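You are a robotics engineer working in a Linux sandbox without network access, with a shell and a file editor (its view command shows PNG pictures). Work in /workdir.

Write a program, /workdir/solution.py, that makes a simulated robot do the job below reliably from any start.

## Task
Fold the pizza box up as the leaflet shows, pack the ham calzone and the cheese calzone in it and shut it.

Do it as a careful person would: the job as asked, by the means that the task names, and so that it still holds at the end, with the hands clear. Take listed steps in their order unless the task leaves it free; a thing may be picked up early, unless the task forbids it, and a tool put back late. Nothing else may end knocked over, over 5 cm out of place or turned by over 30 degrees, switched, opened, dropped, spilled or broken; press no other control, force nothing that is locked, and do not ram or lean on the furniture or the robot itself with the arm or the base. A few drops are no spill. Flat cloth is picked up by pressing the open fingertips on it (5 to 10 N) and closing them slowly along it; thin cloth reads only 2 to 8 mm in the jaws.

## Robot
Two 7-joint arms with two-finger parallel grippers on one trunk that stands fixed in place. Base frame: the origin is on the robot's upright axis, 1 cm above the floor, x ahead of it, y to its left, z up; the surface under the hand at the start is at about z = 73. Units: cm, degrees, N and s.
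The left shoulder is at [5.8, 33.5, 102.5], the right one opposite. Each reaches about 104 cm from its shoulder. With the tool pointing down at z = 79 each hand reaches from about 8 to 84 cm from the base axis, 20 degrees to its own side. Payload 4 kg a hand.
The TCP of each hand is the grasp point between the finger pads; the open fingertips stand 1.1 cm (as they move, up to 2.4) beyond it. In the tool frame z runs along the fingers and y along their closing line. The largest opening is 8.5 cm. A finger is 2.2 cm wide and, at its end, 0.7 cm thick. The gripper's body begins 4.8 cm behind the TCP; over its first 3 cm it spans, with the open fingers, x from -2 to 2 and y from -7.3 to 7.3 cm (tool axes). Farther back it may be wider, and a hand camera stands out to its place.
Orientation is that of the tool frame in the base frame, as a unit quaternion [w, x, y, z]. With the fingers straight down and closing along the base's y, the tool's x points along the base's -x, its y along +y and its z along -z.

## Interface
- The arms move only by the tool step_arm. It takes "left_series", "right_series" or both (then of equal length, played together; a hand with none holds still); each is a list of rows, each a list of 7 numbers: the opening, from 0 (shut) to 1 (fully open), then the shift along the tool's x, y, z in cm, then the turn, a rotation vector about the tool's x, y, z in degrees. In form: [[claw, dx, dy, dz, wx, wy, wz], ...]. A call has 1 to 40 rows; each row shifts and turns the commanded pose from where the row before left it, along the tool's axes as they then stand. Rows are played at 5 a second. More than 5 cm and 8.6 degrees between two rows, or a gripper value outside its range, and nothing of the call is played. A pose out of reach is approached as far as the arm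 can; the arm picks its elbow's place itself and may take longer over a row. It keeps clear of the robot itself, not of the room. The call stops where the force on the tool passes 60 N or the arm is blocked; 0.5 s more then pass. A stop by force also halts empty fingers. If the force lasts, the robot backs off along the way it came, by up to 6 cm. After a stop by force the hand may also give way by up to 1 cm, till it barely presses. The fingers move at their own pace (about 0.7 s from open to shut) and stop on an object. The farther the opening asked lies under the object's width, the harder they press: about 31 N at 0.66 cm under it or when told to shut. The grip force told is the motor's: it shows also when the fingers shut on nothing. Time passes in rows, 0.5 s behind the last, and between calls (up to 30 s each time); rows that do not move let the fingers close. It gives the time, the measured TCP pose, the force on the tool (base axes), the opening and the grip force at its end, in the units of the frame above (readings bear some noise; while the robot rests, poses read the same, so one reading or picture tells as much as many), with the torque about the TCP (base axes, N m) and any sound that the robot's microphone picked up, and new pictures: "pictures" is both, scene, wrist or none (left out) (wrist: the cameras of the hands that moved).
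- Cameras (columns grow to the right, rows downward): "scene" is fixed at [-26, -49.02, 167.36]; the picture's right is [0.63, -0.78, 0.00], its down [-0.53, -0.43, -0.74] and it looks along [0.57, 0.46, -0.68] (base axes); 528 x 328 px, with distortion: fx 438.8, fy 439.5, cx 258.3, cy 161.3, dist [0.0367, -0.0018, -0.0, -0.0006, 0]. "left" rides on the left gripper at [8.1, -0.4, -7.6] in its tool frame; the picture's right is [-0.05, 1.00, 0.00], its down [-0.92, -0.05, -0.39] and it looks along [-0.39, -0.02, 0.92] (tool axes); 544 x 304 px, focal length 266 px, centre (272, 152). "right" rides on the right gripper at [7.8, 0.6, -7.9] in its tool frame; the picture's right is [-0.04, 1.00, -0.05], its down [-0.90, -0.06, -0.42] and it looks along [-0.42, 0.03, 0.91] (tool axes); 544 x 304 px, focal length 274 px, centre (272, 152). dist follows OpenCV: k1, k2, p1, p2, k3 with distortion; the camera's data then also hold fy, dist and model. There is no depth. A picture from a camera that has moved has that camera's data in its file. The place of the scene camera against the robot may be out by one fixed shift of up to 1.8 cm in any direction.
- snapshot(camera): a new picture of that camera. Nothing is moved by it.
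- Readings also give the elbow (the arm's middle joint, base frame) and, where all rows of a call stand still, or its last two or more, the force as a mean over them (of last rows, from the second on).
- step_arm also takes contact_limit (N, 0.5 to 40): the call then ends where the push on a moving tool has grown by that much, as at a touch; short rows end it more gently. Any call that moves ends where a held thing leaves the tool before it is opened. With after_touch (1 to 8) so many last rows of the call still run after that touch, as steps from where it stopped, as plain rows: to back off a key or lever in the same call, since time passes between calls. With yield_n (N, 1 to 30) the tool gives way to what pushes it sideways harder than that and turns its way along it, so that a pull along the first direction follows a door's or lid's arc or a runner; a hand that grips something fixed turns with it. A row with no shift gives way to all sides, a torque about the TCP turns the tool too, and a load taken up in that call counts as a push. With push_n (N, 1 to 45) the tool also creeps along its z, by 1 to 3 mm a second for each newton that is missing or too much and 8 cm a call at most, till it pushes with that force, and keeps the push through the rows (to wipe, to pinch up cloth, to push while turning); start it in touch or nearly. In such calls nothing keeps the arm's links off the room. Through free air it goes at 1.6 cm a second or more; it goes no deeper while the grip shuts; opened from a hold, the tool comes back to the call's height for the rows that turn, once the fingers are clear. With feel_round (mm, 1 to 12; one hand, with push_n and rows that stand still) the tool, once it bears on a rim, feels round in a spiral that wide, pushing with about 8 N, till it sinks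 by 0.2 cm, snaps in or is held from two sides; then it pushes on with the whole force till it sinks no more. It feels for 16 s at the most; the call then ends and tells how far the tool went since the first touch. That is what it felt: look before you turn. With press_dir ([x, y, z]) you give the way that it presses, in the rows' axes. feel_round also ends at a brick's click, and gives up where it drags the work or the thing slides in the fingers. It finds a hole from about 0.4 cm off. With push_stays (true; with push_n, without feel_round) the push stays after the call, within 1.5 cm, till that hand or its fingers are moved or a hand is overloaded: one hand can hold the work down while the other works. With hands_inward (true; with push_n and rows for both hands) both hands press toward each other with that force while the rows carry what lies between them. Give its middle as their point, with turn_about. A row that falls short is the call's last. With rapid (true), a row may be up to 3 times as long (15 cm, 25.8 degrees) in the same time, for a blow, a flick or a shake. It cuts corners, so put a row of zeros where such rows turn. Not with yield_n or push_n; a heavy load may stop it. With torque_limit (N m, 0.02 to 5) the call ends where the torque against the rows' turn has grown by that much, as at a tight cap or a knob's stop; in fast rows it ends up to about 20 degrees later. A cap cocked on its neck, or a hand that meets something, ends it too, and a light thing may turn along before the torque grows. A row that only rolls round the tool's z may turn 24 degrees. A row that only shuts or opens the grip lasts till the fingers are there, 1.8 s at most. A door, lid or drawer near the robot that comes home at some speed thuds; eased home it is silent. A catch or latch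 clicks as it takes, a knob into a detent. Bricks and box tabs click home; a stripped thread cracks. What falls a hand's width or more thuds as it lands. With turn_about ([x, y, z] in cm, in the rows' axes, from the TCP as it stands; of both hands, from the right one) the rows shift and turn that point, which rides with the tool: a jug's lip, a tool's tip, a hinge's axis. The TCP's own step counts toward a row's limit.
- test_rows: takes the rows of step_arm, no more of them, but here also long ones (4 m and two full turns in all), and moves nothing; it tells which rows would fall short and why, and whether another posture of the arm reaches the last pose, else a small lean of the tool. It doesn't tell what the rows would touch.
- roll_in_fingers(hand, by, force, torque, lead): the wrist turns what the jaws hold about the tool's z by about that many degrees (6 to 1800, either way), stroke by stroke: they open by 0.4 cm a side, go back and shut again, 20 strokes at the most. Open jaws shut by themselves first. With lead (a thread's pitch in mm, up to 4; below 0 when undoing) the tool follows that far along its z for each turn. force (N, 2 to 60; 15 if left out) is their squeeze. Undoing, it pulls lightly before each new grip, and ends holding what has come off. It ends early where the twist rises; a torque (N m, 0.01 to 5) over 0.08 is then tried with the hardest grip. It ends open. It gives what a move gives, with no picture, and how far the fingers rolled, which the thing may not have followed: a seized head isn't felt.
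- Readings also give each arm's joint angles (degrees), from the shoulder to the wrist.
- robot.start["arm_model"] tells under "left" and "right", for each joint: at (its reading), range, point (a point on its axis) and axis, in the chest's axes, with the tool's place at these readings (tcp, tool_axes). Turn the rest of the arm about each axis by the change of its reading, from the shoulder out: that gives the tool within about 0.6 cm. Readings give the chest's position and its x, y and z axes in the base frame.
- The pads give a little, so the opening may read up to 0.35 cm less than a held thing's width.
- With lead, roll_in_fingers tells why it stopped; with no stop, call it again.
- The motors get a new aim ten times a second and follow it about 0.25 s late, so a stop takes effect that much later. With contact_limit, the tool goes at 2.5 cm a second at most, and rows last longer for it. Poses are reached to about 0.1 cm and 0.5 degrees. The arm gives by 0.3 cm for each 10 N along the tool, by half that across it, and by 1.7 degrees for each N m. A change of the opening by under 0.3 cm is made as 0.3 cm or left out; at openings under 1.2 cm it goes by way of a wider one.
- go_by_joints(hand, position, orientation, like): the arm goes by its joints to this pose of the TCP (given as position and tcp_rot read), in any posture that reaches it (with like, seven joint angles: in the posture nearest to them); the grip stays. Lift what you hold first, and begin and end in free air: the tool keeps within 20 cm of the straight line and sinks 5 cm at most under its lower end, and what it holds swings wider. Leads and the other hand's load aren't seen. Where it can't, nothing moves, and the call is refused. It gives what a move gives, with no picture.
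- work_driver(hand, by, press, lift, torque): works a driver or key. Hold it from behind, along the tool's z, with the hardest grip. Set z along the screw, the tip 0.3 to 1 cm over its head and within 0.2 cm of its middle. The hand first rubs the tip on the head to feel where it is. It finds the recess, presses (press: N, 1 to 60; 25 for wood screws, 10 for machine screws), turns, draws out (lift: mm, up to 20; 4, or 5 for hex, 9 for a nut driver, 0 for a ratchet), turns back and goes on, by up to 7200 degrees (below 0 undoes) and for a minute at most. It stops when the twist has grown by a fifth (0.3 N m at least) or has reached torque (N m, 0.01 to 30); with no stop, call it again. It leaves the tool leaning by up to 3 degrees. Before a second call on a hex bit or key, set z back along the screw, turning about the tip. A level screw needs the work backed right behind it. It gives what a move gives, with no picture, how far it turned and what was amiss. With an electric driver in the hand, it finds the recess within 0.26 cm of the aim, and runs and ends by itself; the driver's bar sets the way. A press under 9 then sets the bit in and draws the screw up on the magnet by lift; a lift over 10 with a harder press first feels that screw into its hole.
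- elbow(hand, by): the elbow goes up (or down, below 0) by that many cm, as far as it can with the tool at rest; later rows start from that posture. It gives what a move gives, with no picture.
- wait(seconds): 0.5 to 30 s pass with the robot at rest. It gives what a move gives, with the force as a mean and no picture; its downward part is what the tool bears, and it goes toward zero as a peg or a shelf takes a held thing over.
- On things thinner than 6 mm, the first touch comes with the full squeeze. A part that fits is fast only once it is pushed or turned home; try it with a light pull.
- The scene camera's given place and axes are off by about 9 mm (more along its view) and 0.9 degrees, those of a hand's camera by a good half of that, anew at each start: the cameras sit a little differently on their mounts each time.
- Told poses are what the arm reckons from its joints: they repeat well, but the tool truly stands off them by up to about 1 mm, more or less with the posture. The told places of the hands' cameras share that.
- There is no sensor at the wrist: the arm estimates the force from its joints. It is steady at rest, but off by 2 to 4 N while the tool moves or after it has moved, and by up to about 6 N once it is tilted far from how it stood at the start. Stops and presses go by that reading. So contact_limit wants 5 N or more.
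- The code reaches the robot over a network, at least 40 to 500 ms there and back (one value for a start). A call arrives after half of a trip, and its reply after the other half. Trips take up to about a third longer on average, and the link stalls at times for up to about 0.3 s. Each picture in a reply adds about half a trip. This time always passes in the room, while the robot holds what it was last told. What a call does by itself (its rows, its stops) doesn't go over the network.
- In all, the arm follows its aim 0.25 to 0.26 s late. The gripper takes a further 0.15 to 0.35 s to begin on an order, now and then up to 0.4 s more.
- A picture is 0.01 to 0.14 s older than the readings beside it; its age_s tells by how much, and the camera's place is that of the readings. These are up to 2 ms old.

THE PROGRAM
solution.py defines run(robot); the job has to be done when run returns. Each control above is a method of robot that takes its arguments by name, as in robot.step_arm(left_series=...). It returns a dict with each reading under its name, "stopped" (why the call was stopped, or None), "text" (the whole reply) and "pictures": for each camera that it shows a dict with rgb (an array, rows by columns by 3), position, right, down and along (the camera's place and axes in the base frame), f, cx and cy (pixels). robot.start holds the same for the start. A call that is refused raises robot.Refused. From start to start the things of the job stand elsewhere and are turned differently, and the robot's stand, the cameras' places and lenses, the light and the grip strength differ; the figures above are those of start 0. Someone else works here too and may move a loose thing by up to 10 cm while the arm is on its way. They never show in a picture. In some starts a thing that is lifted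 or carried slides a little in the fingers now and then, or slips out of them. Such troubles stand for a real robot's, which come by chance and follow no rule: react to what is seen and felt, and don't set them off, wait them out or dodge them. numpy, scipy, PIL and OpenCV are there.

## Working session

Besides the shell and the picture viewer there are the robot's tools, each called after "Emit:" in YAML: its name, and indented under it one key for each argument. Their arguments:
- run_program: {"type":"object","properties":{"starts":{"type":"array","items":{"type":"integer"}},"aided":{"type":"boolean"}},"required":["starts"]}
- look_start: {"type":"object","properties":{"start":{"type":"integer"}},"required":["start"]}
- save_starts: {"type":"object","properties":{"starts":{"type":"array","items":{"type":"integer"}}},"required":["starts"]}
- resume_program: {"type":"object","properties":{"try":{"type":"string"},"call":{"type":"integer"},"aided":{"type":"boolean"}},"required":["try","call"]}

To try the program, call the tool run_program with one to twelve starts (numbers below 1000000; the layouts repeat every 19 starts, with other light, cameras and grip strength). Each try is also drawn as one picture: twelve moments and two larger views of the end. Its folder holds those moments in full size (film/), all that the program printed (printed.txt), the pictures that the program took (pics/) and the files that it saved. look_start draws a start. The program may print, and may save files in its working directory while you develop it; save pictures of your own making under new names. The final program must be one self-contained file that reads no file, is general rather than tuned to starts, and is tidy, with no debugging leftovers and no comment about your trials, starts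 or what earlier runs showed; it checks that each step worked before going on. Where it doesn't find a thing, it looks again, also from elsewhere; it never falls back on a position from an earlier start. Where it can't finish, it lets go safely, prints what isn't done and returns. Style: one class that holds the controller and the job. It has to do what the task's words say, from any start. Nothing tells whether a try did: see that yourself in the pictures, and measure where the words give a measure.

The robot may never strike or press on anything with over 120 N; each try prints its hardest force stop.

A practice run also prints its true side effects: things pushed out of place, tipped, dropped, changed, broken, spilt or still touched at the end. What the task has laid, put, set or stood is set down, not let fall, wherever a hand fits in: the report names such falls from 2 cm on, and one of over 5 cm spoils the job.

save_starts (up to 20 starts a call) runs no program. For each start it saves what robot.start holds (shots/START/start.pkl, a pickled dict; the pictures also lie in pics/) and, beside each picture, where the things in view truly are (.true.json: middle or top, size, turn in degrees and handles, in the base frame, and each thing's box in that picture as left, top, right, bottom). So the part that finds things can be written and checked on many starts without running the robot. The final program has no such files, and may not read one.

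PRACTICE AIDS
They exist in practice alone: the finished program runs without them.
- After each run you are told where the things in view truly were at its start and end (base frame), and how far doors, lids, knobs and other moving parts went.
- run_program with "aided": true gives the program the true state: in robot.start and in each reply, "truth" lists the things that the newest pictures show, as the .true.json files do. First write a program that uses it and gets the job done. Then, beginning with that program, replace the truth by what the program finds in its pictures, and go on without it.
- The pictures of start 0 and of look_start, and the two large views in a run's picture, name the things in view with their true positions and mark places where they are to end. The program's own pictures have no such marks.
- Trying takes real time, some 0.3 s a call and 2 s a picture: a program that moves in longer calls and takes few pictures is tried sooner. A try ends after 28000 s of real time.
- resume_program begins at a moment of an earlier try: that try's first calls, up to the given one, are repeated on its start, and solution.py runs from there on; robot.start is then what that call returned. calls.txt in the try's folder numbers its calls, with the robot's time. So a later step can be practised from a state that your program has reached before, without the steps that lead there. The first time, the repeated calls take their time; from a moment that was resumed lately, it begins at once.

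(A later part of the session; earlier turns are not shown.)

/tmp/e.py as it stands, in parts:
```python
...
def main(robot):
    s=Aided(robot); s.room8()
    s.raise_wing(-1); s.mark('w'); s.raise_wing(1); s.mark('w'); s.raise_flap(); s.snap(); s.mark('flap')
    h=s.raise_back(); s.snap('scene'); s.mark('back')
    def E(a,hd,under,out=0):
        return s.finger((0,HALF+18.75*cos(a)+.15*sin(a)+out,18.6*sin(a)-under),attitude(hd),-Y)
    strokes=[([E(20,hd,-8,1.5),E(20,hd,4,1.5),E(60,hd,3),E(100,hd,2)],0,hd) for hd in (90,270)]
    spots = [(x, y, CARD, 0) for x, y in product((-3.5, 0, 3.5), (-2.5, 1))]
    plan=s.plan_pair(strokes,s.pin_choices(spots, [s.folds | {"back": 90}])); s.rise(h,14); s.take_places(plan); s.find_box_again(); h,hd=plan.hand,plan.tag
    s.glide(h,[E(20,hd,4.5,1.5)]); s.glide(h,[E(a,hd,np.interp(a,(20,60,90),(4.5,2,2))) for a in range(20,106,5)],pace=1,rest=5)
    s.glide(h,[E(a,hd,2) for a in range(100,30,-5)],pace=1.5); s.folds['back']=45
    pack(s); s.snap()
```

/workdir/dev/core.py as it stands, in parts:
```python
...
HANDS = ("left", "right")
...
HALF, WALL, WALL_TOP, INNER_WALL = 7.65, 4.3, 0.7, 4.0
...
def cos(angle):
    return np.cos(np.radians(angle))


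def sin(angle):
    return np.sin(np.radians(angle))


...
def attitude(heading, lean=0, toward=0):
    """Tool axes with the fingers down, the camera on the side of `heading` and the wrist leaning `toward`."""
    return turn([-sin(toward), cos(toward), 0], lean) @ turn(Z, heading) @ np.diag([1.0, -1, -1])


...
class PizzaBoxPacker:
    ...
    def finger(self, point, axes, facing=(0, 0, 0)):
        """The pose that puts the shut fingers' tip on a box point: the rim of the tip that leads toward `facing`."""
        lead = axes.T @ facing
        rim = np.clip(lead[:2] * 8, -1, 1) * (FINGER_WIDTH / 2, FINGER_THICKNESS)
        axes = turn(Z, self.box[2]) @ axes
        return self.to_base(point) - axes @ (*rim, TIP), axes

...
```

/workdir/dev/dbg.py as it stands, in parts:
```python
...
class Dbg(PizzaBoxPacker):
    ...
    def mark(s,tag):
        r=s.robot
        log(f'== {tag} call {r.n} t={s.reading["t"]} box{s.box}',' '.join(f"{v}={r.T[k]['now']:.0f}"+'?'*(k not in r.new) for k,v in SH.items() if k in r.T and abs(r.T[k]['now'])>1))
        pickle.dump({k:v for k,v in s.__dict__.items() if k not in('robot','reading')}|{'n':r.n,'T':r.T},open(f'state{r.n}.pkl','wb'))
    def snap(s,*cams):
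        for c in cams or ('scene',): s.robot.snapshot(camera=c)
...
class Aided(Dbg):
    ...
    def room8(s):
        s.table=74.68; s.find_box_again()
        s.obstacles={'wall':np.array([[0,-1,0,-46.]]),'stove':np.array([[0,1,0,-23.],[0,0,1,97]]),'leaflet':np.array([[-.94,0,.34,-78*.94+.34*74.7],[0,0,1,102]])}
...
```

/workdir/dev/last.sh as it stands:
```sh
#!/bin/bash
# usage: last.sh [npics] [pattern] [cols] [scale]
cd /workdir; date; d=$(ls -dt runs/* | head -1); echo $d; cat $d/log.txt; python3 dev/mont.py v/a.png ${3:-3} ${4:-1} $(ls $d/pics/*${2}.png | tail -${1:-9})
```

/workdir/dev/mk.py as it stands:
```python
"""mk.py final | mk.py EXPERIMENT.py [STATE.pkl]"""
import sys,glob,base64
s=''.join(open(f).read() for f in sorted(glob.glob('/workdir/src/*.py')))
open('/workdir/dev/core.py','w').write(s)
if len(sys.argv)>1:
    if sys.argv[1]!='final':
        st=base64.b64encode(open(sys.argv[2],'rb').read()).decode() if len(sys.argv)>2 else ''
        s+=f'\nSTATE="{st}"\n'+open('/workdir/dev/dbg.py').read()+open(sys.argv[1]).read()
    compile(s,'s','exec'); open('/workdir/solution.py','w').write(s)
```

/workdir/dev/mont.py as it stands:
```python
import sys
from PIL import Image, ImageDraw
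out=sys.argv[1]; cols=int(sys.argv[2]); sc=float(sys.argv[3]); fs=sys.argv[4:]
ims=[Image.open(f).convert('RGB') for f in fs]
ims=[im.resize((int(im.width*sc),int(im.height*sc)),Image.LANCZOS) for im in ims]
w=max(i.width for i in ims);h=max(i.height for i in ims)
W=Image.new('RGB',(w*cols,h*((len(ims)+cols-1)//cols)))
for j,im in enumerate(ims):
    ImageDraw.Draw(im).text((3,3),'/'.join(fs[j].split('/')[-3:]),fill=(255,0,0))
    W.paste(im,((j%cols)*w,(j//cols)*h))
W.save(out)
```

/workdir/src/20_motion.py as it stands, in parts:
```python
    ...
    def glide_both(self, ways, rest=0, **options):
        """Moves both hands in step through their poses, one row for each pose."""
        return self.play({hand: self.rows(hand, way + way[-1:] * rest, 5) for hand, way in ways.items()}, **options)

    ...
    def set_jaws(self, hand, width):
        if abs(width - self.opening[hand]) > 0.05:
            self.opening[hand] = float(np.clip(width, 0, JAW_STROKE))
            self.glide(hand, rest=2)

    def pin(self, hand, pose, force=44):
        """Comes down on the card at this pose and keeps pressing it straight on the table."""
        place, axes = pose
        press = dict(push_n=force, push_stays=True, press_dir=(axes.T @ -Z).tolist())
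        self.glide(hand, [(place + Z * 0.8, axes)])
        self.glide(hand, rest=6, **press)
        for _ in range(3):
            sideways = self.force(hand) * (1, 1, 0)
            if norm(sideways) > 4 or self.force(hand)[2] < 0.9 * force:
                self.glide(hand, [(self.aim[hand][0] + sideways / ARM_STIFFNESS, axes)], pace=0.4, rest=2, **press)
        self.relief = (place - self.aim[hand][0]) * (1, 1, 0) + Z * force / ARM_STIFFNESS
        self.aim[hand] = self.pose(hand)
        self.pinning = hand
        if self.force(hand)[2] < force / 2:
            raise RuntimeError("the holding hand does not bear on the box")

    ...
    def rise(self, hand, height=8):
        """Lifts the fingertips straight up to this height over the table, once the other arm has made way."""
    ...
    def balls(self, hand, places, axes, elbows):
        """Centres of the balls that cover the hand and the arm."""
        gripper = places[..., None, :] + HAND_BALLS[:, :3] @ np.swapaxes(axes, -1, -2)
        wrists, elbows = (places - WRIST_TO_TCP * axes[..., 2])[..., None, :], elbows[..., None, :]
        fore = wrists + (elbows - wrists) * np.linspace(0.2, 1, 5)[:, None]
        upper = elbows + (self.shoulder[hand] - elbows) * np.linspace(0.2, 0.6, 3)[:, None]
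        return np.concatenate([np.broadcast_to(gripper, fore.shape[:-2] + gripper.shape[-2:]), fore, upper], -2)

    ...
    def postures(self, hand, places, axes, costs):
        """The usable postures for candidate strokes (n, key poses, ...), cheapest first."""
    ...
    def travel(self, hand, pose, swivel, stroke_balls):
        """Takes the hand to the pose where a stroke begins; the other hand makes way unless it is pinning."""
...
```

Emit:
resume_program:
  try: "037_start8"
  call: 136
  aided: true

```text
start 8: the program ran to its end; ended at 369 s after 37 calls; force stops 0; side effects: pizza box lid is still touched; picture: runs/044_start8/film.png
truly, at the start (base frame, cm): pizza box middle [40.5, 12.3, 74.8], turned -89.0 degrees; ham calzone middle [53.9, -9.2, 77.0], turned 110.0 degrees; pizza box inside top [40.7, 12.3, 75.0], turned -89.0 degrees; cheese calzone middle [43.9, -10.2, 77.0], turned -165.0 degrees; baking board middle [49.1, -10.7, 75.2], turned -89.0 degrees; pizza box left back ear middle [50.2, 22.2, 74.8], turned to 0.0 degrees (shut 90.0, open 0.0); pizza box back wall middle [50.4, 12.4, 74.8], turned to -0.0 degrees (shut 90.0, open 0.0); pizza box left lid wing middle [59.8, 21.4, 74.8], turned to 0.0 degrees (shut 90.0, open 0.0); pizza box left side middle [40.4, 22.1, 74.8], turned to 0.0 degrees (shut 90.0, open 0.0); pizza box lid middle [59.7, 12.6, 74.8], turned to -0.0 degrees (shut 90.0, open 0.0); pizza box right back ear middle [50.4, 2.7, 74.8], turned to 0.0 degrees (shut 90.0, open 0.0); pizza box right lid wing middle [60.1, 3.7, 74.8], turned to 0.0 degrees (shut 90.0, open 0.0); pizza box lid flap middle [68.5, 12.7, 74.8], turned to 0.0 degrees (shut 90.0, open 0.0); pizza box right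 side middle [40.7, 2.5, 74.8], turned to 0.0 degrees (shut 90.0, open 0.0); pizza box left front ear middle [30.4, 22.0, 74.8], turned to -0.0 degrees (shut 90.0, open 0.0); pizza box front wall middle [30.7, 12.2, 74.8], turned to -0.0 degrees (shut 90.0, open 0.0)
truly, at the end (base frame, cm): pizza box middle [39.4, 12.2, 74.8], turned -89.0 degrees; ham calzone middle [53.9, -9.2, 77.0], turned 110.0 degrees; pizza box inside top [39.6, 12.2, 75.0], turned -89.0 degrees; cheese calzone middle [43.9, -10.2, 77.0], turned -165.0 degrees; pizza box lid middle [58.5, 12.6, 74.8], turned to 0.0 degrees (shut 90.0, open 0.0); pizza box back wall middle [49.3, 12.4, 74.8], turned to -0.0 degrees (shut 90.0, open 0.0); pizza box right back ear middle [47.2, 7.1, 77.0], turned to 81.8 degrees (shut 90.0, open 0.0); pizza box right lid wing middle [59.0, 4.3, 76.0], turned to 47.3 degrees (shut 90.0, open 0.0); pizza box left back ear middle [47.0, 17.6, 77.0], turned to 82.2 degrees (shut 90.0, open 0.0); pizza box left lid wing middle [58.6, 20.9, 76.0], turned to 47.9 degrees (shut 90.0, open 0.0); pizza box lid flap middle [67.4, 12.8, 74.8], turned to 0.1 degrees (shut 90.0, open 0.0); pizza box right side middle [39.6, 4.5, 77.0], turned to 89.8 degrees (shut 90.0, open 0.0); pizza box left side middle [39.2, 19.8, 77.0], turned to 89.8 degrees (shut 90.0, open 0.0); pizza box inner wall middle [32.5, 12.0, 77.0], turned to 85.8 degrees (shut 90.0, open 0.0); pizza box wall top middle [32.1, 12.0, 79.1], turned to 93.2 degrees (shut 90.0, open 0.0); pizza box front wall middle [31.7, 12.0, 77.0], turned to 89.3 degrees (shut 90.0, open 0.0)
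truly, parts that move: pizza box left back ear turns from 90 (shut) to 0 (open) degrees: 0 at the start, -54.7 to 152.3 on the way, 82.2 at the end; pizza box back wall turns from 90 (shut) to 0 (open) degrees: -0 at the start, -0.8 to -0 on the way, -0 at the end; pizza box left lid wing turns from 90 (shut) to 0 (open) degrees: 0 at the start, 0 to 89.4 on the way, 47.9 at the end; pizza box left side turns from 90 (shut) to 0 (open) degrees: 0 at the start, 0 to 153.6 on the way, 89.8 at the end; pizza box lid turns from 90 (shut) to 0 (open) degrees: -0 at the start, -0.1 to 0.3 on the way, 0 at the end; pizza box right back ear turns from 90 (shut) to 0 (open) degrees: 0 at the start, -45.8 to 151.3 on the way, 81.8 at the end; pizza box right lid wing turns from 90 (shut) to 0 (open) degrees: 0 at the start, 0 to 88.5 on the way, 47.3 at the end; pizza box lid flap turns from 90 (shut) to 0 (open) degrees: 0 at the start, 0 to 0.1 on the way, 0.1 at the end
```

```bash
cd /workdir && dev/last.sh 3 scene
```

```text
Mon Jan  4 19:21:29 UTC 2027
runs/044_start8
== w call 152 t=322.6 box[ 39.3  12.1 -89.1] LS=90 RS=90 LFE=90? RFE=90 LBE=82 RBE=82 FW=89? WT=93? IW=86 LW=48
== w call 166 t=356.0 box[ 39.3  12.1 -89.1] LS=90 RS=90 LFE=90 RFE=90? LBE=82 RBE=82 FW=89? WT=93? IW=86 LW=48 RW=47
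173 step t=369.1 r[ 0.4 15.4  0.8] F[1 0 2]  #  {'stopped': 'stopped in row 3 (right hand): the arm was blocked; the commanded pose is now the measured one'}
r, plan.pin)
    ~~~~~~~~^^^^^^^^^^^^^^^^^^
  File "solution.py", line 160, in pin
    self.glide(hand, [(self.aim[hand][0] + sideways / ARM_STIFFNESS, axes)], pace=0.4, rest=2, **press)
    ~~~~~~~~~~^^^^^^^^^^^^^^^^^^^^^^^^^^^^^^^^^^^^^^^^^^^^^^^^^^^^^^^^^^^^^^^^^^^^^^^^^^^^^^^^^^^^^^^^^
  File "solution.py", line 128, in glide
    return self.play({hand: rows + self.rows(hand, [self.aim[hand]] * rest, pace)}, **options)
           ~~~~~~~~~^^^^^^^^^^^^^^^^^^^^^^^^^^^^^^^^^^^^^^^^^^^^^^^^^^^^^^^^^^^^^^^^^^^^^^^^^^
  File "solution.py", line 143, in play
    raise RuntimeError(stop)
RuntimeError: stopped in row 3 (right hand): the arm was blocked; the commanded pose is now the measured one
ls: cannot access 'runs/044_start8/pics/*scene.png': No such file or directory
Traceback (most recent call last):
  File "/workdir/dev/mont.py", line 6, in <module>
    w=max(i.width for i in ims);h=max(i.height for i in ims)
ValueError: max() iterable argument is empty
```

```bash
cd /workdir && cut -c1-170 runs/044_start8/all.txt
```

```text
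137 step t=288.9 r[ 0.  -7.2  8. ] F[ 0  2 -2]  # LS=90 RS=90 LFE=90 RFE=90 LBE=82 RBE=82 FW=89 WT=93 IW=86 piz[ 39.1  12.1  74.8 -89.    0. ] ham[ 53.9  -9.2  77.  110. 
138 go_b t=290.2 r[  6.  -10.8  13.1] F[-1  1  0] gaps 3.4/3.4/8.6 12.3/12.3/18.7 #  
139 go_b t=294.3 r[12.5  6.9 20.9] F[0 1 1] gaps 8.7/1.9/9.2 18.8/16.3/24.2 #  
140 go_b t=296.3 r[ 2.8 19.7  8.8] F[-1  1 -1] gaps 9.2/4.6/5.4 24.1/12.8/12.8 #  
141 step t=297.6 r[ 2.9 19.7  1.7] F[0 2 1]  #  
142 step t=299.4 r[ 2.8 19.8  0.6] F[ 10 -10  35]  # piz[ 39.3  12.1  74.8 -89.    0. ] 
143 step t=301.0 r[ 2.8 19.8  0.6] F[ 2 -4 41]  #  
144 step t=302.1 r[ 2.8 19.8  0.5] F[ 0 -1 43]  #  
145 go_b t=304.4 l[-12.6  19.9   8. ] F[ 0  1 -1] gaps 4.5/3.7/12.4 14.8/14.8/21.2 #  
146 step t=305.5 l[-12.6  20.    0.9] F[0 1 0]  #  
147 step t=306.7 l[-12.3  19.9   0. ] F[0 0 0]  #  
148 step t=308.5 l[-11.8  19.9   0. ] F[-12  -3   4]  #  
149 step t=309.7 l[-11.8  19.9   0. ] F[-18  -4   4]  #  
150 step t=311.8 l[-11.   19.9   2.3] F[-20  -5  10]  # LW=40 
151 step t=319.2 l[-8.5 20.   2.8] F[-4  1  1]  # LW=89 
152 step t=322.6 l[-10.  20.   7.] F[ 0 -1  1]  # LW=48 
== w call 152 t=322.6 box[ 39.3  12.1 -89.1] LS=90 RS=90 LFE=90? RFE=90 LBE=82 RBE=82 FW=89? WT=93? IW=86 LW=48
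153 step t=324.6 r[ 2.7 19.7  0.7] F[1 0 0]  #  
154 step t=325.7 r[ 2.7 19.7  8.1] F[ 0  1 -1]  #  
155 go_b t=329.8 l[-2.9 20.3  8.9] F[ 0  0 -1] gaps 5.5/4.0/4.0 14.8/14.8/21.1 #  
156 step t=331.0 l[-2.9 20.3  1.6] F[1 0 1]  #  
157 step t=332.8 l[-2.8 20.3  0.6] F[ -3 -11  40]  #  
158 step t=334.1 l[-2.8 20.3  0.6] F[ 0 -1 42]  #  
159 go_b t=339.0 r[12.7 20.   7.9] F[ 0  2 -1] gaps 4.5/4.5/12.0 22.3/20.7/20.7 #  
160 step t=340.1 r[12.7 20.1  0.8] F[1 2 0]  #  
161 step t=341.3 r[12.4 20.   0. ] F[1 0 2]  #  
162 step t=343.1 r[11.8 20.   0. ] F[14 -5  6]  #  
163 step t=344.1 r[11.8 20.   0. ] F[19 -6  8]  #  
164 step t=346.2 r[11.1 20.1  2.1] F[22 -6  7]  # RW=36 
165 step t=353.4 r[ 8.5 20.2  2.6] F[2 0 1]  # RW=88 
166 step t=356.0 r[10.1 20.   7.1] F[ 0  0 -2]  # RW=47 
== w call 166 t=356.0 box[ 39.3  12.1 -89.1] LS=90 RS=90 LFE=90 RFE=90? LBE=82 RBE=82 FW=89? WT=93? IW=86 LW=48 RW=47
167 step t=358.0 l[-2.8 20.3  1.7] F[0 0 0]  #  
168 step t=359.2 l[-2.8 20.3  8. ] F[0 1 0]  #  
169 go_b t=362.9 r[ 0.4 15.3  8.9] F[-1  1 -1] gaps 5.7/2.6/3.5 15.0/14.9/19.3 #  
170 step t=364.1 r[ 0.4 15.3  1.7] F[-1  2 -1]  #  
171 step t=365.9 r[ 0.4 15.4  0.7] F[ 12 -12  36]  #  
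172 step t=367.4 r[ 0.4 15.4  0.7] F[ 3 -5 42]  #  
173 step t=369.1 r[ 0.4 15.4  0.8] F[1 0 2]  #  {'stopped': 'stopped in row 3 (right hand): the arm was blocked; the commanded pose is now the measured one'}
r, plan.pin)
    ~~~~~~~~^^^^^^^^^^^^^^^^^^
  File "solution.py", line 160, in pin
    self.glide(hand, [(self.aim[hand][0] + sideways / ARM_STIFFNESS, axes)], pace=0.4, rest=2, **press)
    ~~~~~~~~~~^^^^^^^^^^^^^^^^^^^^^^^^^^^^^^^^^^^^^^^^^^^^^^^^^^^^^^^^^^^^^^^^^^^^^^^^^^^^^^^^^^^^^^^^^
  File "solution.py", line 128, in glide
    return self.play({hand: rows + self.rows(hand, [self.aim[hand]] * rest, pace)}, **options)
           ~~~~~~~~~^^^^^^^^^^^^^^^^^^^^^^^^^^^^^^^^^^^^^^^^^^^^^^^^^^^^^^^^^^^^^^^^^^^^^^^^^^
  File "solution.py", line 143, in play
    raise RuntimeError(stop)
RuntimeError: stopped in row 3 (right hand): the arm was blocked; the commanded pose is now the measured one
```

```bash
cd /workdir && sed -i 's/def pin(self, hand, pose, force=44)/def pin(self, hand, pose, force=38)/; s/norm(sideways) > 4 or/norm(sideways) > 6 or/' src/20_motion.py && sed -i "s/s.raise_wing(-1); s.mark('w'); s.raise_wing(1); s.mark('w'); //" /tmp/e.py && python3 dev/mk.py /tmp/e.py runs/044_start8/state166.pkl
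```

```text
(no output)
```

Emit:
resume_program:
  try: "044_start8"
  call: 166
  aided: true

```text
start 8: the program ran to its end; ended at 500 s after 69 calls; force stops 0; side effects: none; picture: runs/045_start8/film.png
truly, at the start (base frame, cm): pizza box middle [40.5, 12.3, 74.8], turned -89.0 degrees; ham calzone middle [53.9, -9.2, 77.0], turned 110.0 degrees; pizza box inside top [40.7, 12.3, 75.0], turned -89.0 degrees; cheese calzone middle [43.9, -10.2, 77.0], turned -165.0 degrees; baking board middle [49.1, -10.7, 75.2], turned -89.0 degrees; pizza box left back ear middle [50.2, 22.2, 74.8], turned to 0.0 degrees (shut 90.0, open 0.0); pizza box back wall middle [50.4, 12.4, 74.8], turned to -0.0 degrees (shut 90.0, open 0.0); pizza box left lid wing middle [59.8, 21.4, 74.8], turned to 0.0 degrees (shut 90.0, open 0.0); pizza box left side middle [40.4, 22.1, 74.8], turned to 0.0 degrees (shut 90.0, open 0.0); pizza box lid middle [59.7, 12.6, 74.8], turned to -0.0 degrees (shut 90.0, open 0.0); pizza box right back ear middle [50.4, 2.7, 74.8], turned to 0.0 degrees (shut 90.0, open 0.0); pizza box right lid wing middle [60.1, 3.7, 74.8], turned to 0.0 degrees (shut 90.0, open 0.0); pizza box lid flap middle [68.5, 12.7, 74.8], turned to 0.0 degrees (shut 90.0, open 0.0); pizza box right side middle [40.7, 2.5, 74.8], turned to 0.0 degrees (shut 90.0, open 0.0); pizza box left front ear middle [30.4, 22.0, 74.8], turned to -0.0 degrees (shut 90.0, open 0.0); pizza box front wall middle [30.7, 12.2, 74.8], turned to -0.0 degrees (shut 90.0, open 0.0)
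truly, at the end (base frame, cm): pizza box middle [39.4, 12.2, 74.8], turned -88.0 degrees; ham calzone middle [53.8, -9.3, 77.0], turned 110.0 degrees; pizza box inside top [39.5, 12.2, 75.0], turned -88.0 degrees; cheese calzone middle [39.7, 9.3, 76.2], turned -177.0 degrees; pizza box lid flap middle [58.3, 12.8, 89.3], turned to 97.8 degrees (shut 90.0, open 0.0); pizza box wall top middle [32.0, 12.0, 79.1], turned to 91.9 degrees (shut 90.0, open 0.0); pizza box right side middle [39.6, 4.6, 77.0], turned to 89.2 degrees (shut 90.0, open 0.0); pizza box right back ear middle [47.1, 7.2, 77.0], turned to 85.0 degrees (shut 90.0, open 0.0); pizza box inner wall middle [32.4, 12.0, 77.0], turned to 87.1 degrees (shut 90.0, open 0.0); pizza box right front ear middle [32.2, 7.0, 77.0], turned to 89.5 degrees (shut 90.0, open 0.0); pizza box front wall middle [31.7, 12.0, 77.0], turned to 89.3 degrees (shut 90.0, open 0.0); pizza box back wall middle [48.6, 12.5, 76.3], turned to 41.7 degrees (shut 90.0, open 0.0); pizza box left side middle [39.1, 19.9, 77.0], turned to 89.3 degrees (shut 90.0, open 0.0); pizza box left back ear middle [46.7, 17.7, 77.0], turned to 85.1 degrees (shut 90.0, open 0.0); pizza box left front ear middle [31.9, 17.0, 77.0], turned to 89.5 degrees (shut 90.0, open 0.0); pizza box lid middle [55.0, 12.7, 83.0], turned to 6.5 degrees (shut 90.0, open 0.0)
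truly, parts that move: pizza box left back ear turns from 90 (shut) to 0 (open) degrees: 0 at the start, 0 to 87 on the way, 85.1 at the end; pizza box back wall turns from 90 (shut) to 0 (open) degrees: -0 at the start, -0.3 to 90.6 on the way, 41.7 at the end; pizza box left lid wing turns from 90 (shut) to 0 (open) degrees: 0 at the start, 0 to 89.5 on the way, 51.6 at the end; pizza box left side turns from 90 (shut) to 0 (open) degrees: 0 at the start, 0 to 89.8 on the way, 89.3 at the end; pizza box lid turns from 90 (shut) to 0 (open) degrees: -0 at the start, -10.5 to 20.2 on the way, 6.5 at the end; pizza box right back ear turns from 90 (shut) to 0 (open) degrees: 0 at the start, 0 to 90.1 on the way, 85 at the end; pizza box right lid wing turns from 90 (shut) to 0 (open) degrees: 0 at the start, 0 to 88.5 on the way, 44.1 at the end; pizza box lid flap turns from 90 (shut) to 0 (open) degrees: 0 at the start, 0 to 172 on the way, 97.8 at the end
```

```bash
cd /workdir && dev/last.sh 3 scene;  cut -c1-130 $(ls -dt runs/* | head -1)/all.txt | sed -n 7,36p
```

```text
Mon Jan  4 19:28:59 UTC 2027
runs/045_start8
== flap call 182 t=391.1 box[ 39.4  12.2 -88.9] LS=90 RS=90 LFE=90? RFE=90? LBE=82 RBE=82 FW=89 WT=93 IW=86 LW=48 RW=47 FL=98
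== back call 200 t=425.9 box[ 39.4  12.2 -88.7] LS=89 RS=89 LFE=90 RFE=90? LBE=82 RBE=82 FW=89 WT=92 IW=87 BW=22 LW=52 RW=47? FL=98
221 step t=473.5 r[21.9 13.8  4.9] F[-1  0 -1] w4.24 g0  #  {'stopped': 'stopped in row 3 (right hand): the held thing left the tool; the commanded pose is now the measured one'}
229 step t=489.9 r[22.6  3.8  1.2] F[-1  0 -1] w4.32 g2  #  {'stopped': 'stopped in row 2 (right hand): the held thing left the tool; the commanded pose is now the measured one'}
== packed call 234 t=500.1 box[ 39.4  12.2 -88.1] LS=89 RS=89 LFE=90 RFE=90? LBE=85 RBE=85 FW=89 WT=92 IW=87 BW=42 LID=6 LW=52? RW=44 FL=98
173 go_b t=370.3 l[ 0.1 31.6  8.1] F[0 1 1] gaps 3.8/3.7/8.8 21.2/16.0/16.0 #  
174 step t=371.5 l[ 0.  31.3  1. ] F[ 1 -1  1]  #  
175 step t=373.4 l[ 0.  30.9 -0. ] F[-1  0  1]  #  
176 step t=375.2 l[-0.  30.2  0.3] F[ 2 15 -1]  # FL=6 
177 step t=376.2 l[-0.  30.1  0.5] F[ 1 19 -1]  # FL=8 
178 step t=378.4 l[-0.  28.7  2.9] F[ 2 10  7]  # FL=56 
179 step t=387.0 l[ 0.  24.4  0.5] F[-2  0  9]  # FL=172 
180 step t=387.7 l[ 0.  24.4  0.5] F[-2  0  9]  #  
181 step t=391.1 l[-0.  28.6  7. ] F[ 1  0 -2]  # FL=98 
182 snap t=None  #  
== flap call 182 t=391.1 box[ 39.4  12.2 -88.9] LS=90 RS=90 LFE=90? RFE=90? LBE=82 RBE=82 FW=89 WT=93 IW=86 LW=48 RW=47 FL=98
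183 step t=393.2 r[ 0.3 15.2  1. ] F[-1  0 -1]  #  
184 step t=394.4 r[ 0.3 15.3  7.9] F[ 0  1 -1]  #  
185 go_b t=396.4 r[ 3.5 -2.4  8.3] F[-1  1  0] gaps 5.8/5.6/5.6 10.6/5.6/5.6 #  
186 step t=397.6 r[ 3.5 -2.4  1.1] F[-2  0  1]  #  
187 step t=399.4 r[ 3.4 -2.4  0.2] F[ 8 -7 38]  #  
188 step t=400.8 r[ 3.4 -2.4  0.2] F[ 1  0 37]  #  
189 go_b t=406.4 l[-7.3 21.1  8.1] F[1 2 0] gaps 10.5/10.5/11.3 10.5/10.5/11.3 #  
190 step t=408.0 l[-7.2 21.2  8.4] F[1 1 0] w5.0 g0  #  
191 step t=410.0 l[-8.3 18.7  0.7] F[1 1 1] w5.0 g0  #  
192 step t=412.1 l[-6.4 18.7  1.5] F[-2  2  0] w3.08 g1  # LW=80 
193 step t=413.7 l[-7.4 18.7  1.5] F[-2  2 -1] w1.28 g1  #  
194 step t=415.3 l[-7.2 18.7  1.5] F[1 2 1] w0.28 g25  # LW=89 
195 step t=418.1 l[-7.2 15.3  8.2] F[ 2  0 -3] w0.32 g25  # LBE=84 RBE=84 BW=37 LID=3 
196 step t=420.4 l[-7.3 13.1  9.8] F[ 0  2 -5] w0.28 g25  # LBE=87 RBE=87 BW=59 LID=-10 
197 step t=422.2 l[-7.3 16.5  6.3] F[-1 -4  2] w0.28 g25  # LBE=82 RBE=82 BW=19 LID=14 
198 step t=424.9 l[-7.3 16.5  6.9] F[0 0 1] w5.52 g0  # BW=22 LID=-0 LW=52 
199 step t=425.9 l[-7.3 16.1 12.7] F[ 0  1 -1] w5.52 g0  #  
200 snap t=None  #  
== back call 200 t=425.9 box[ 39.4  12.2 -88.7] LS=89 RS=89 LFE=90 RFE=90? LBE=82 RBE=82 FW=89 WT=92 IW=87 BW=22 LW=52 RW=47? FL=9
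```

```bash
cd /workdir && grep -E "^2(1[6-9]|2|3)" runs/045_start8/all.txt | cut -c1-150
cat > /tmp/e.py <<'E'
def main(robot):
    s=Aided(robot); s.room8(); s.folds['back']=48
    def G(sx,bw,lid,x,n=2.0,far=11,up=0):
        a=bw+lid
        p=np.array([sx*x,HALF+WALL*cos(bw)+far*cos(a)-n*sin(a),.15+WALL*sin(bw)+far*sin(a)+n*cos(a)+up])
        return s.finger(p,attitude(90-90*sx,10,90-90*sx),-sx*X)
    H={'left':-1,'right':1}
    for h in HANDS: s.rise(h,20); s.set_jaws(h,0)
    for h,sx in H.items():
        K=[G(sx,40,5,11.5,0,up=8),G(sx,40,5,9,0),G(sx,90,0,7),G(sx,90,75,7)]
        w=s.postures(h,np.array([[p[0] for p in K]]),np.array([[p[1] for p in K]]),[0])
        s.travel(h,K[0],w.swivels[0],w.balls[0])
    def both(L,**k): s.glide_both({h:[G(sx,*l) for l in L] for h,sx in H.items()},**k)
    s.mark('ready'); s.robot.loud=True
    both(np.vstack([np.linspace((40,5,11.5,0,11,8),(35,3,11.5,0,11,0),5),np.linspace((35,3,11.5,0,11,0),(35,3,8.7,0,11,0),3)]))
    both(np.linspace((35,3,8.7,0),(75,12,8.7,1.0),16),pictures='scene')
    both(np.linspace((75,12,8.7,1.0),(78,12,7.0,1.5),6),rest=2,pictures='both')
    both(np.linspace((78,12,7.0,1.5),(90,20,7.0,1.5),8))
    for a,b in ((20,40),(40,55),(55,68),(68,78)): both(np.linspace((90,a,7.0,1.5),(90,b,7.0,1.5),7),pictures='scene' if b==55 else 'none')
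    s.snap('scene','left','right'); s.mark('tucked')
    both(np.linspace((90,78,7.0,1.5,11,0),(90,78,9,1.5,11,0.3),5)); both(np.linspace((90,78,9,1.5,11,.3),(90,78,11,1.5,11,10),5))
    s.robot.wait(seconds=15); s.snap('scene'); s.mark('free')
E
python3 dev/mk.py /tmp/e.py runs/045_start8/state234.pkl
```

```text
216 step t=463.9 l[-0.  24.2 20.1] F[1 0 0]  #  
217 go_b t=466.1 r[21.9 13.8 10.5] F[ 0  0 -1] gaps 7.1/7.1/13.4 7.1/7.1/14.4 #  
218 step t=468.1 r[21.9 13.8 11.2] F[ 0  0 -1] w7.0 g0  #  
219 step t=470.0 r[21.9 13.8  1.7] F[-1  0 -1] w7.0 g0  #  
220 step t=472.5 r[21.9 13.8  1.2] F[-1  0 -1] w4.28 g13  #  
221 step t=473.5 r[21.9 13.8  4.9] F[-1  0 -1] w4.24 g0  #  {'stopped': 'stopped in row 3 (right hand): the held thing left the tool; the commanded po
222 step t=476.1 r[-2.9  0.2  9.4] F[-1  1 -1] w4.24 g0  #  
223 step t=478.4 r[-2.9  0.2  0.4] F[0 0 0] w4.24 g0  #  
224 step t=479.8 r[-2.9  0.2  0.6] F[0 0 0] w5.16 g0  #  
225 step t=481.2 r[-2.9  0.2 12.3] F[-1  1 -1] w5.16 g0  #  
226 go_b t=484.3 r[22.6  3.8 10.8] F[-1  1  0] w5.16 g0 gaps 2.9/2.9/16.3 2.9/2.9/20.6 #  
227 step t=485.7 r[22.6  3.8 11.3] F[-1  1  0] w7.04 g0  #  
228 step t=487.7 r[22.6  3.8  1.8] F[0 1 0] w7.04 g0  #  
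229 step t=489.9 r[22.6  3.8  1.2] F[-1  0 -1] w4.32 g2  #  {'stopped': 'stopped in row 2 (right hand): the held thing left the tool; the commanded po
230 step t=491.7 r[22.6  3.9  9.1] F[ 0  0 -2] w4.28 g2  # che[  44.   -10.2   85.  -164.     0. ] 
231 step t=494.4 r[3.  0.2 9.6] F[ 0  0 -1] w4.28 g1  # che[  39.7    9.3   85.4 -177.     0. ] 
232 step t=496.8 r[3.  0.2 0.5] F[ 0  0 -1] w4.28 g1  # che[  39.7    9.2   76.3 -177.     0. ] 
233 step t=498.8 r[3.  0.3 0.6] F[0 1 0] w5.08 g0  #  
234 step t=500.1 r[ 3.   0.2 12.4] F[ 0  0 -2] w5.08 g0  #  
235 snap t=None  #  
```

Emit:
resume_program:
  try: "045_start8"
  call: 234
  aided: true

```text
start 8: the program ran to its end; ended at 549 s after 19 calls; force stops 0; side effects: pizza box hangs over the edge; picture: runs/046_start8/film.png
truly, at the start (base frame, cm): pizza box middle [40.5, 12.3, 74.8], turned -89.0 degrees; ham calzone middle [53.9, -9.2, 77.0], turned 110.0 degrees; pizza box inside top [40.7, 12.3, 75.0], turned -89.0 degrees; cheese calzone middle [43.9, -10.2, 77.0], turned -165.0 degrees; baking board middle [49.1, -10.7, 75.2], turned -89.0 degrees; pizza box left back ear middle [50.2, 22.2, 74.8], turned to 0.0 degrees (shut 90.0, open 0.0); pizza box back wall middle [50.4, 12.4, 74.8], turned to -0.0 degrees (shut 90.0, open 0.0); pizza box left lid wing middle [59.8, 21.4, 74.8], turned to 0.0 degrees (shut 90.0, open 0.0); pizza box left side middle [40.4, 22.1, 74.8], turned to 0.0 degrees (shut 90.0, open 0.0); pizza box lid middle [59.7, 12.6, 74.8], turned to -0.0 degrees (shut 90.0, open 0.0); pizza box right back ear middle [50.4, 2.7, 74.8], turned to 0.0 degrees (shut 90.0, open 0.0); pizza box right lid wing middle [60.1, 3.7, 74.8], turned to 0.0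 degrees (shut 90.0, open 0.0); pizza box lid flap middle [68.5, 12.7, 74.8], turned to 0.0 degrees (shut 90.0, open 0.0); pizza box right side middle [40.7, 2.5, 74.8], turned to 0.0 degrees (shut 90.0, open 0.0); pizza box left front ear middle [30.4, 22.0, 74.8], turned to -0.0 degrees (shut 90.0, open 0.0); pizza box front wall middle [30.7, 12.2, 74.8], turned to -0.0 degrees (shut 90.0, open 0.0)
truly, at the end (base frame, cm): pizza box middle [34.8, 11.6, 74.8], turned -82.0 degrees; ham calzone middle [53.8, -9.3, 77.0], turned 110.0 degrees; pizza box inside top [35.0, 11.6, 75.0], turned -82.0 degrees; cheese calzone middle [35.9, 8.8, 76.2], turned -171.0 degrees; pizza box left lid wing middle [45.2, 21.3, 85.3], turned to 51.7 degrees (shut 90.0, open 0.0); pizza box right lid wing middle [47.3, 5.2, 85.3], turned to 57.3 degrees (shut 90.0, open 0.0); pizza box right side middle [35.9, 4.0, 77.0], turned to 89.2 degrees (shut 90.0, open 0.0); pizza box left side middle [33.7, 19.1, 77.0], turned to 91.8 degrees (shut 90.0, open 0.0); pizza box lid flap middle [47.7, 13.4, 91.7], turned to 97.8 degrees (shut 90.0, open 0.0); pizza box left back ear middle [41.4, 17.7, 76.9], turned to 87.8 degrees (shut 90.0, open 0.0); pizza box lid middle [47.4, 13.4, 84.6], turned to 31.8 degrees (shut 90.0, open 0.0); pizza box right back ear middle [43.0, 7.5, 77.0], turned to 85.2 degrees (shut 90.0, open 0.0); pizza box wall top middle [27.5, 10.6, 79.1], turned to 91.9 degrees (shut 90.0, open 0.0); pizza box inner wall middle [27.9, 10.6, 77.0], turned to 87.2 degrees (shut 90.0, open 0.0); pizza box front wall middle [27.2, 10.5, 77.0], turned to 89.3 degrees (shut 90.0, open 0.0); pizza box back wall middle [44.0, 12.9, 76.3], turned to 42.5 degrees (shut 90.0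, open 0.0)
truly, parts that move: pizza box left back ear turns from 90 (shut) to 0 (open) degrees: 0 at the start, 0 to 90.1 on the way, 87.8 at the end; pizza box back wall turns from 90 (shut) to 0 (open) degrees: -0 at the start, -0.1 to 90.6 on the way, 42.5 at the end; pizza box left lid wing turns from 90 (shut) to 0 (open) degrees: 0 at the start, 0 to 89.5 on the way, 51.7 at the end; pizza box left side turns from 90 (shut) to 0 (open) degrees: 0 at the start, 0 to 91.8 on the way, 91.8 at the end; pizza box lid turns from 90 (shut) to 0 (open) degrees: -0 at the start, -10.5 to 63.5 on the way, 31.8 at the end; pizza box right back ear turns from 90 (shut) to 0 (open) degrees: 0 at the start, 0 to 90.1 on the way, 85.2 at the end; pizza box right lid wing turns from 90 (shut) to 0 (open) degrees: 0 at the start, 0 to 100.1 on the way, 57.3 at the end; pizza box lid flap turns from 90 (shut) to 0 (open) degrees: 0 at the start, 0 to 172 on the way, 97.8 at the end
```

```bash
cd /workdir && dev/last.sh 9
```

```text
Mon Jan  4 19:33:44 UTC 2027
runs/046_start8
== ready call 238 t=511.2 box[ 39.4  12.2 -88.1] LS=89 RS=89 LFE=90? RFE=90? LBE=85 RBE=85 FW=89 WT=92 IW=87? BW=42 LID=6 LW=52 RW=44 FL=98
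239 step t=513.3 l[-9.8 19.8  9.2] F[-1  1  0] r[ 9.8 19.9  9.2] F[ 0  1 -1]  # LW=54 
240 step t=517.1 l[-9.8  8.3 15.2] F[-1  1 -1] r[ 9.8  8.3 15.2] F[0 2 0]  # LBE=88 RBE=88 BW=66 LID=10 RW=48 piz[ 36.4  12.1  74.8 -85.    0. ] che[  36.9    9.2   76.2 -174.     0. ] 
241 step t=519.3 l[-8.5  7.1 15.2] F[-7  1  0] r[ 8.5  7.2 15.2] F[6 2 0]  # IW=87 LID=11 LW=77 RW=93 piz[ 35.7  11.2  74.8 -84.    0. ] che[  36.3    8.3   76.2 -173.     0. ] 
242 step t=521.6 l[-8.3  2.6 14.2] F[-4  1  2] r[ 8.5  2.6 14.2] F[7 1 3]  # LID=35 LW=75 RW=100 
243 step t=523.6 l[-8.3 -0.5 11.8] F[-6  1  2] r[ 8.5 -0.6 11.7] F[ 7  2 -2]  # BW=60 LID=64 LW=73 piz[ 35.8  11.5  74.8 -83.    0. ] che[  36.5    8.7   76.2 -172.     0. ] 
244 step t=525.6 l[-8.4 -2.   9.7] F[-8  2  7] r[ 8.5 -2.   9.6] F[9 2 4]  # piz[ 35.1  11.1  74.8 -81.    0. ] che[  36.     8.3   76.2 -170.     0. ] 
245 step t=527.6 l[-8.2 -3.1  7.1] F[-2 -1  0] r[ 8.3 -3.1  7.2] F[3 1 1]  # LS=92 LID=62 LW=83 RW=96 piz[ 34.8  11.2  74.8 -81.    0. ] che[  35.8    8.5   76.2 -170.     0. ] 
246 step t=529.6 l[-8.2 -3.4  5.2] F[-1 -1  1] r[ 8.1 -3.4  5.1] F[1 1 2]  # LW=80 RW=93 piz[ 34.8  11.5  74.8 -82.    0. ] che[  35.9    8.7   76.2 -171.     0. ] 
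247 snap t=None  #  
248 snap t=None  #  
249 snap t=None  #  
== tucked call 249 t=529.6 box[ 39.4  12.2 -88.1] LS=92 RS=89 LFE=90? RFE=90? LBE=88 RBE=87 FW=89 WT=92 IW=87 BW=61 LID=62 LW=80 RW=93 FL=98?
250 step t=531.4 l[-10.1  -3.4   5.5] F[1 1 1] r[10.1 -3.4  5.4] F[-2  1  0]  # BW=67 LID=50 LW=52 RW=57 
251 step t=533.2 l[-12.2  -3.5  15.1] F[1 0 0] r[12.2 -3.4 15.1] F[0 1 0]  # RBE=85 BW=42 LID=32 
252 wait t=548.7  #  
253 snap t=None  #  
== free call 253 t=533.2 box[ 39.4  12.2 -88.1] LS=92 RS=89 LFE=90? RFE=90? LBE=88 RBE=85 FW=89 WT=92 IW=87 BW=42 LID=32 LW=52 RW=57 FL=98
```

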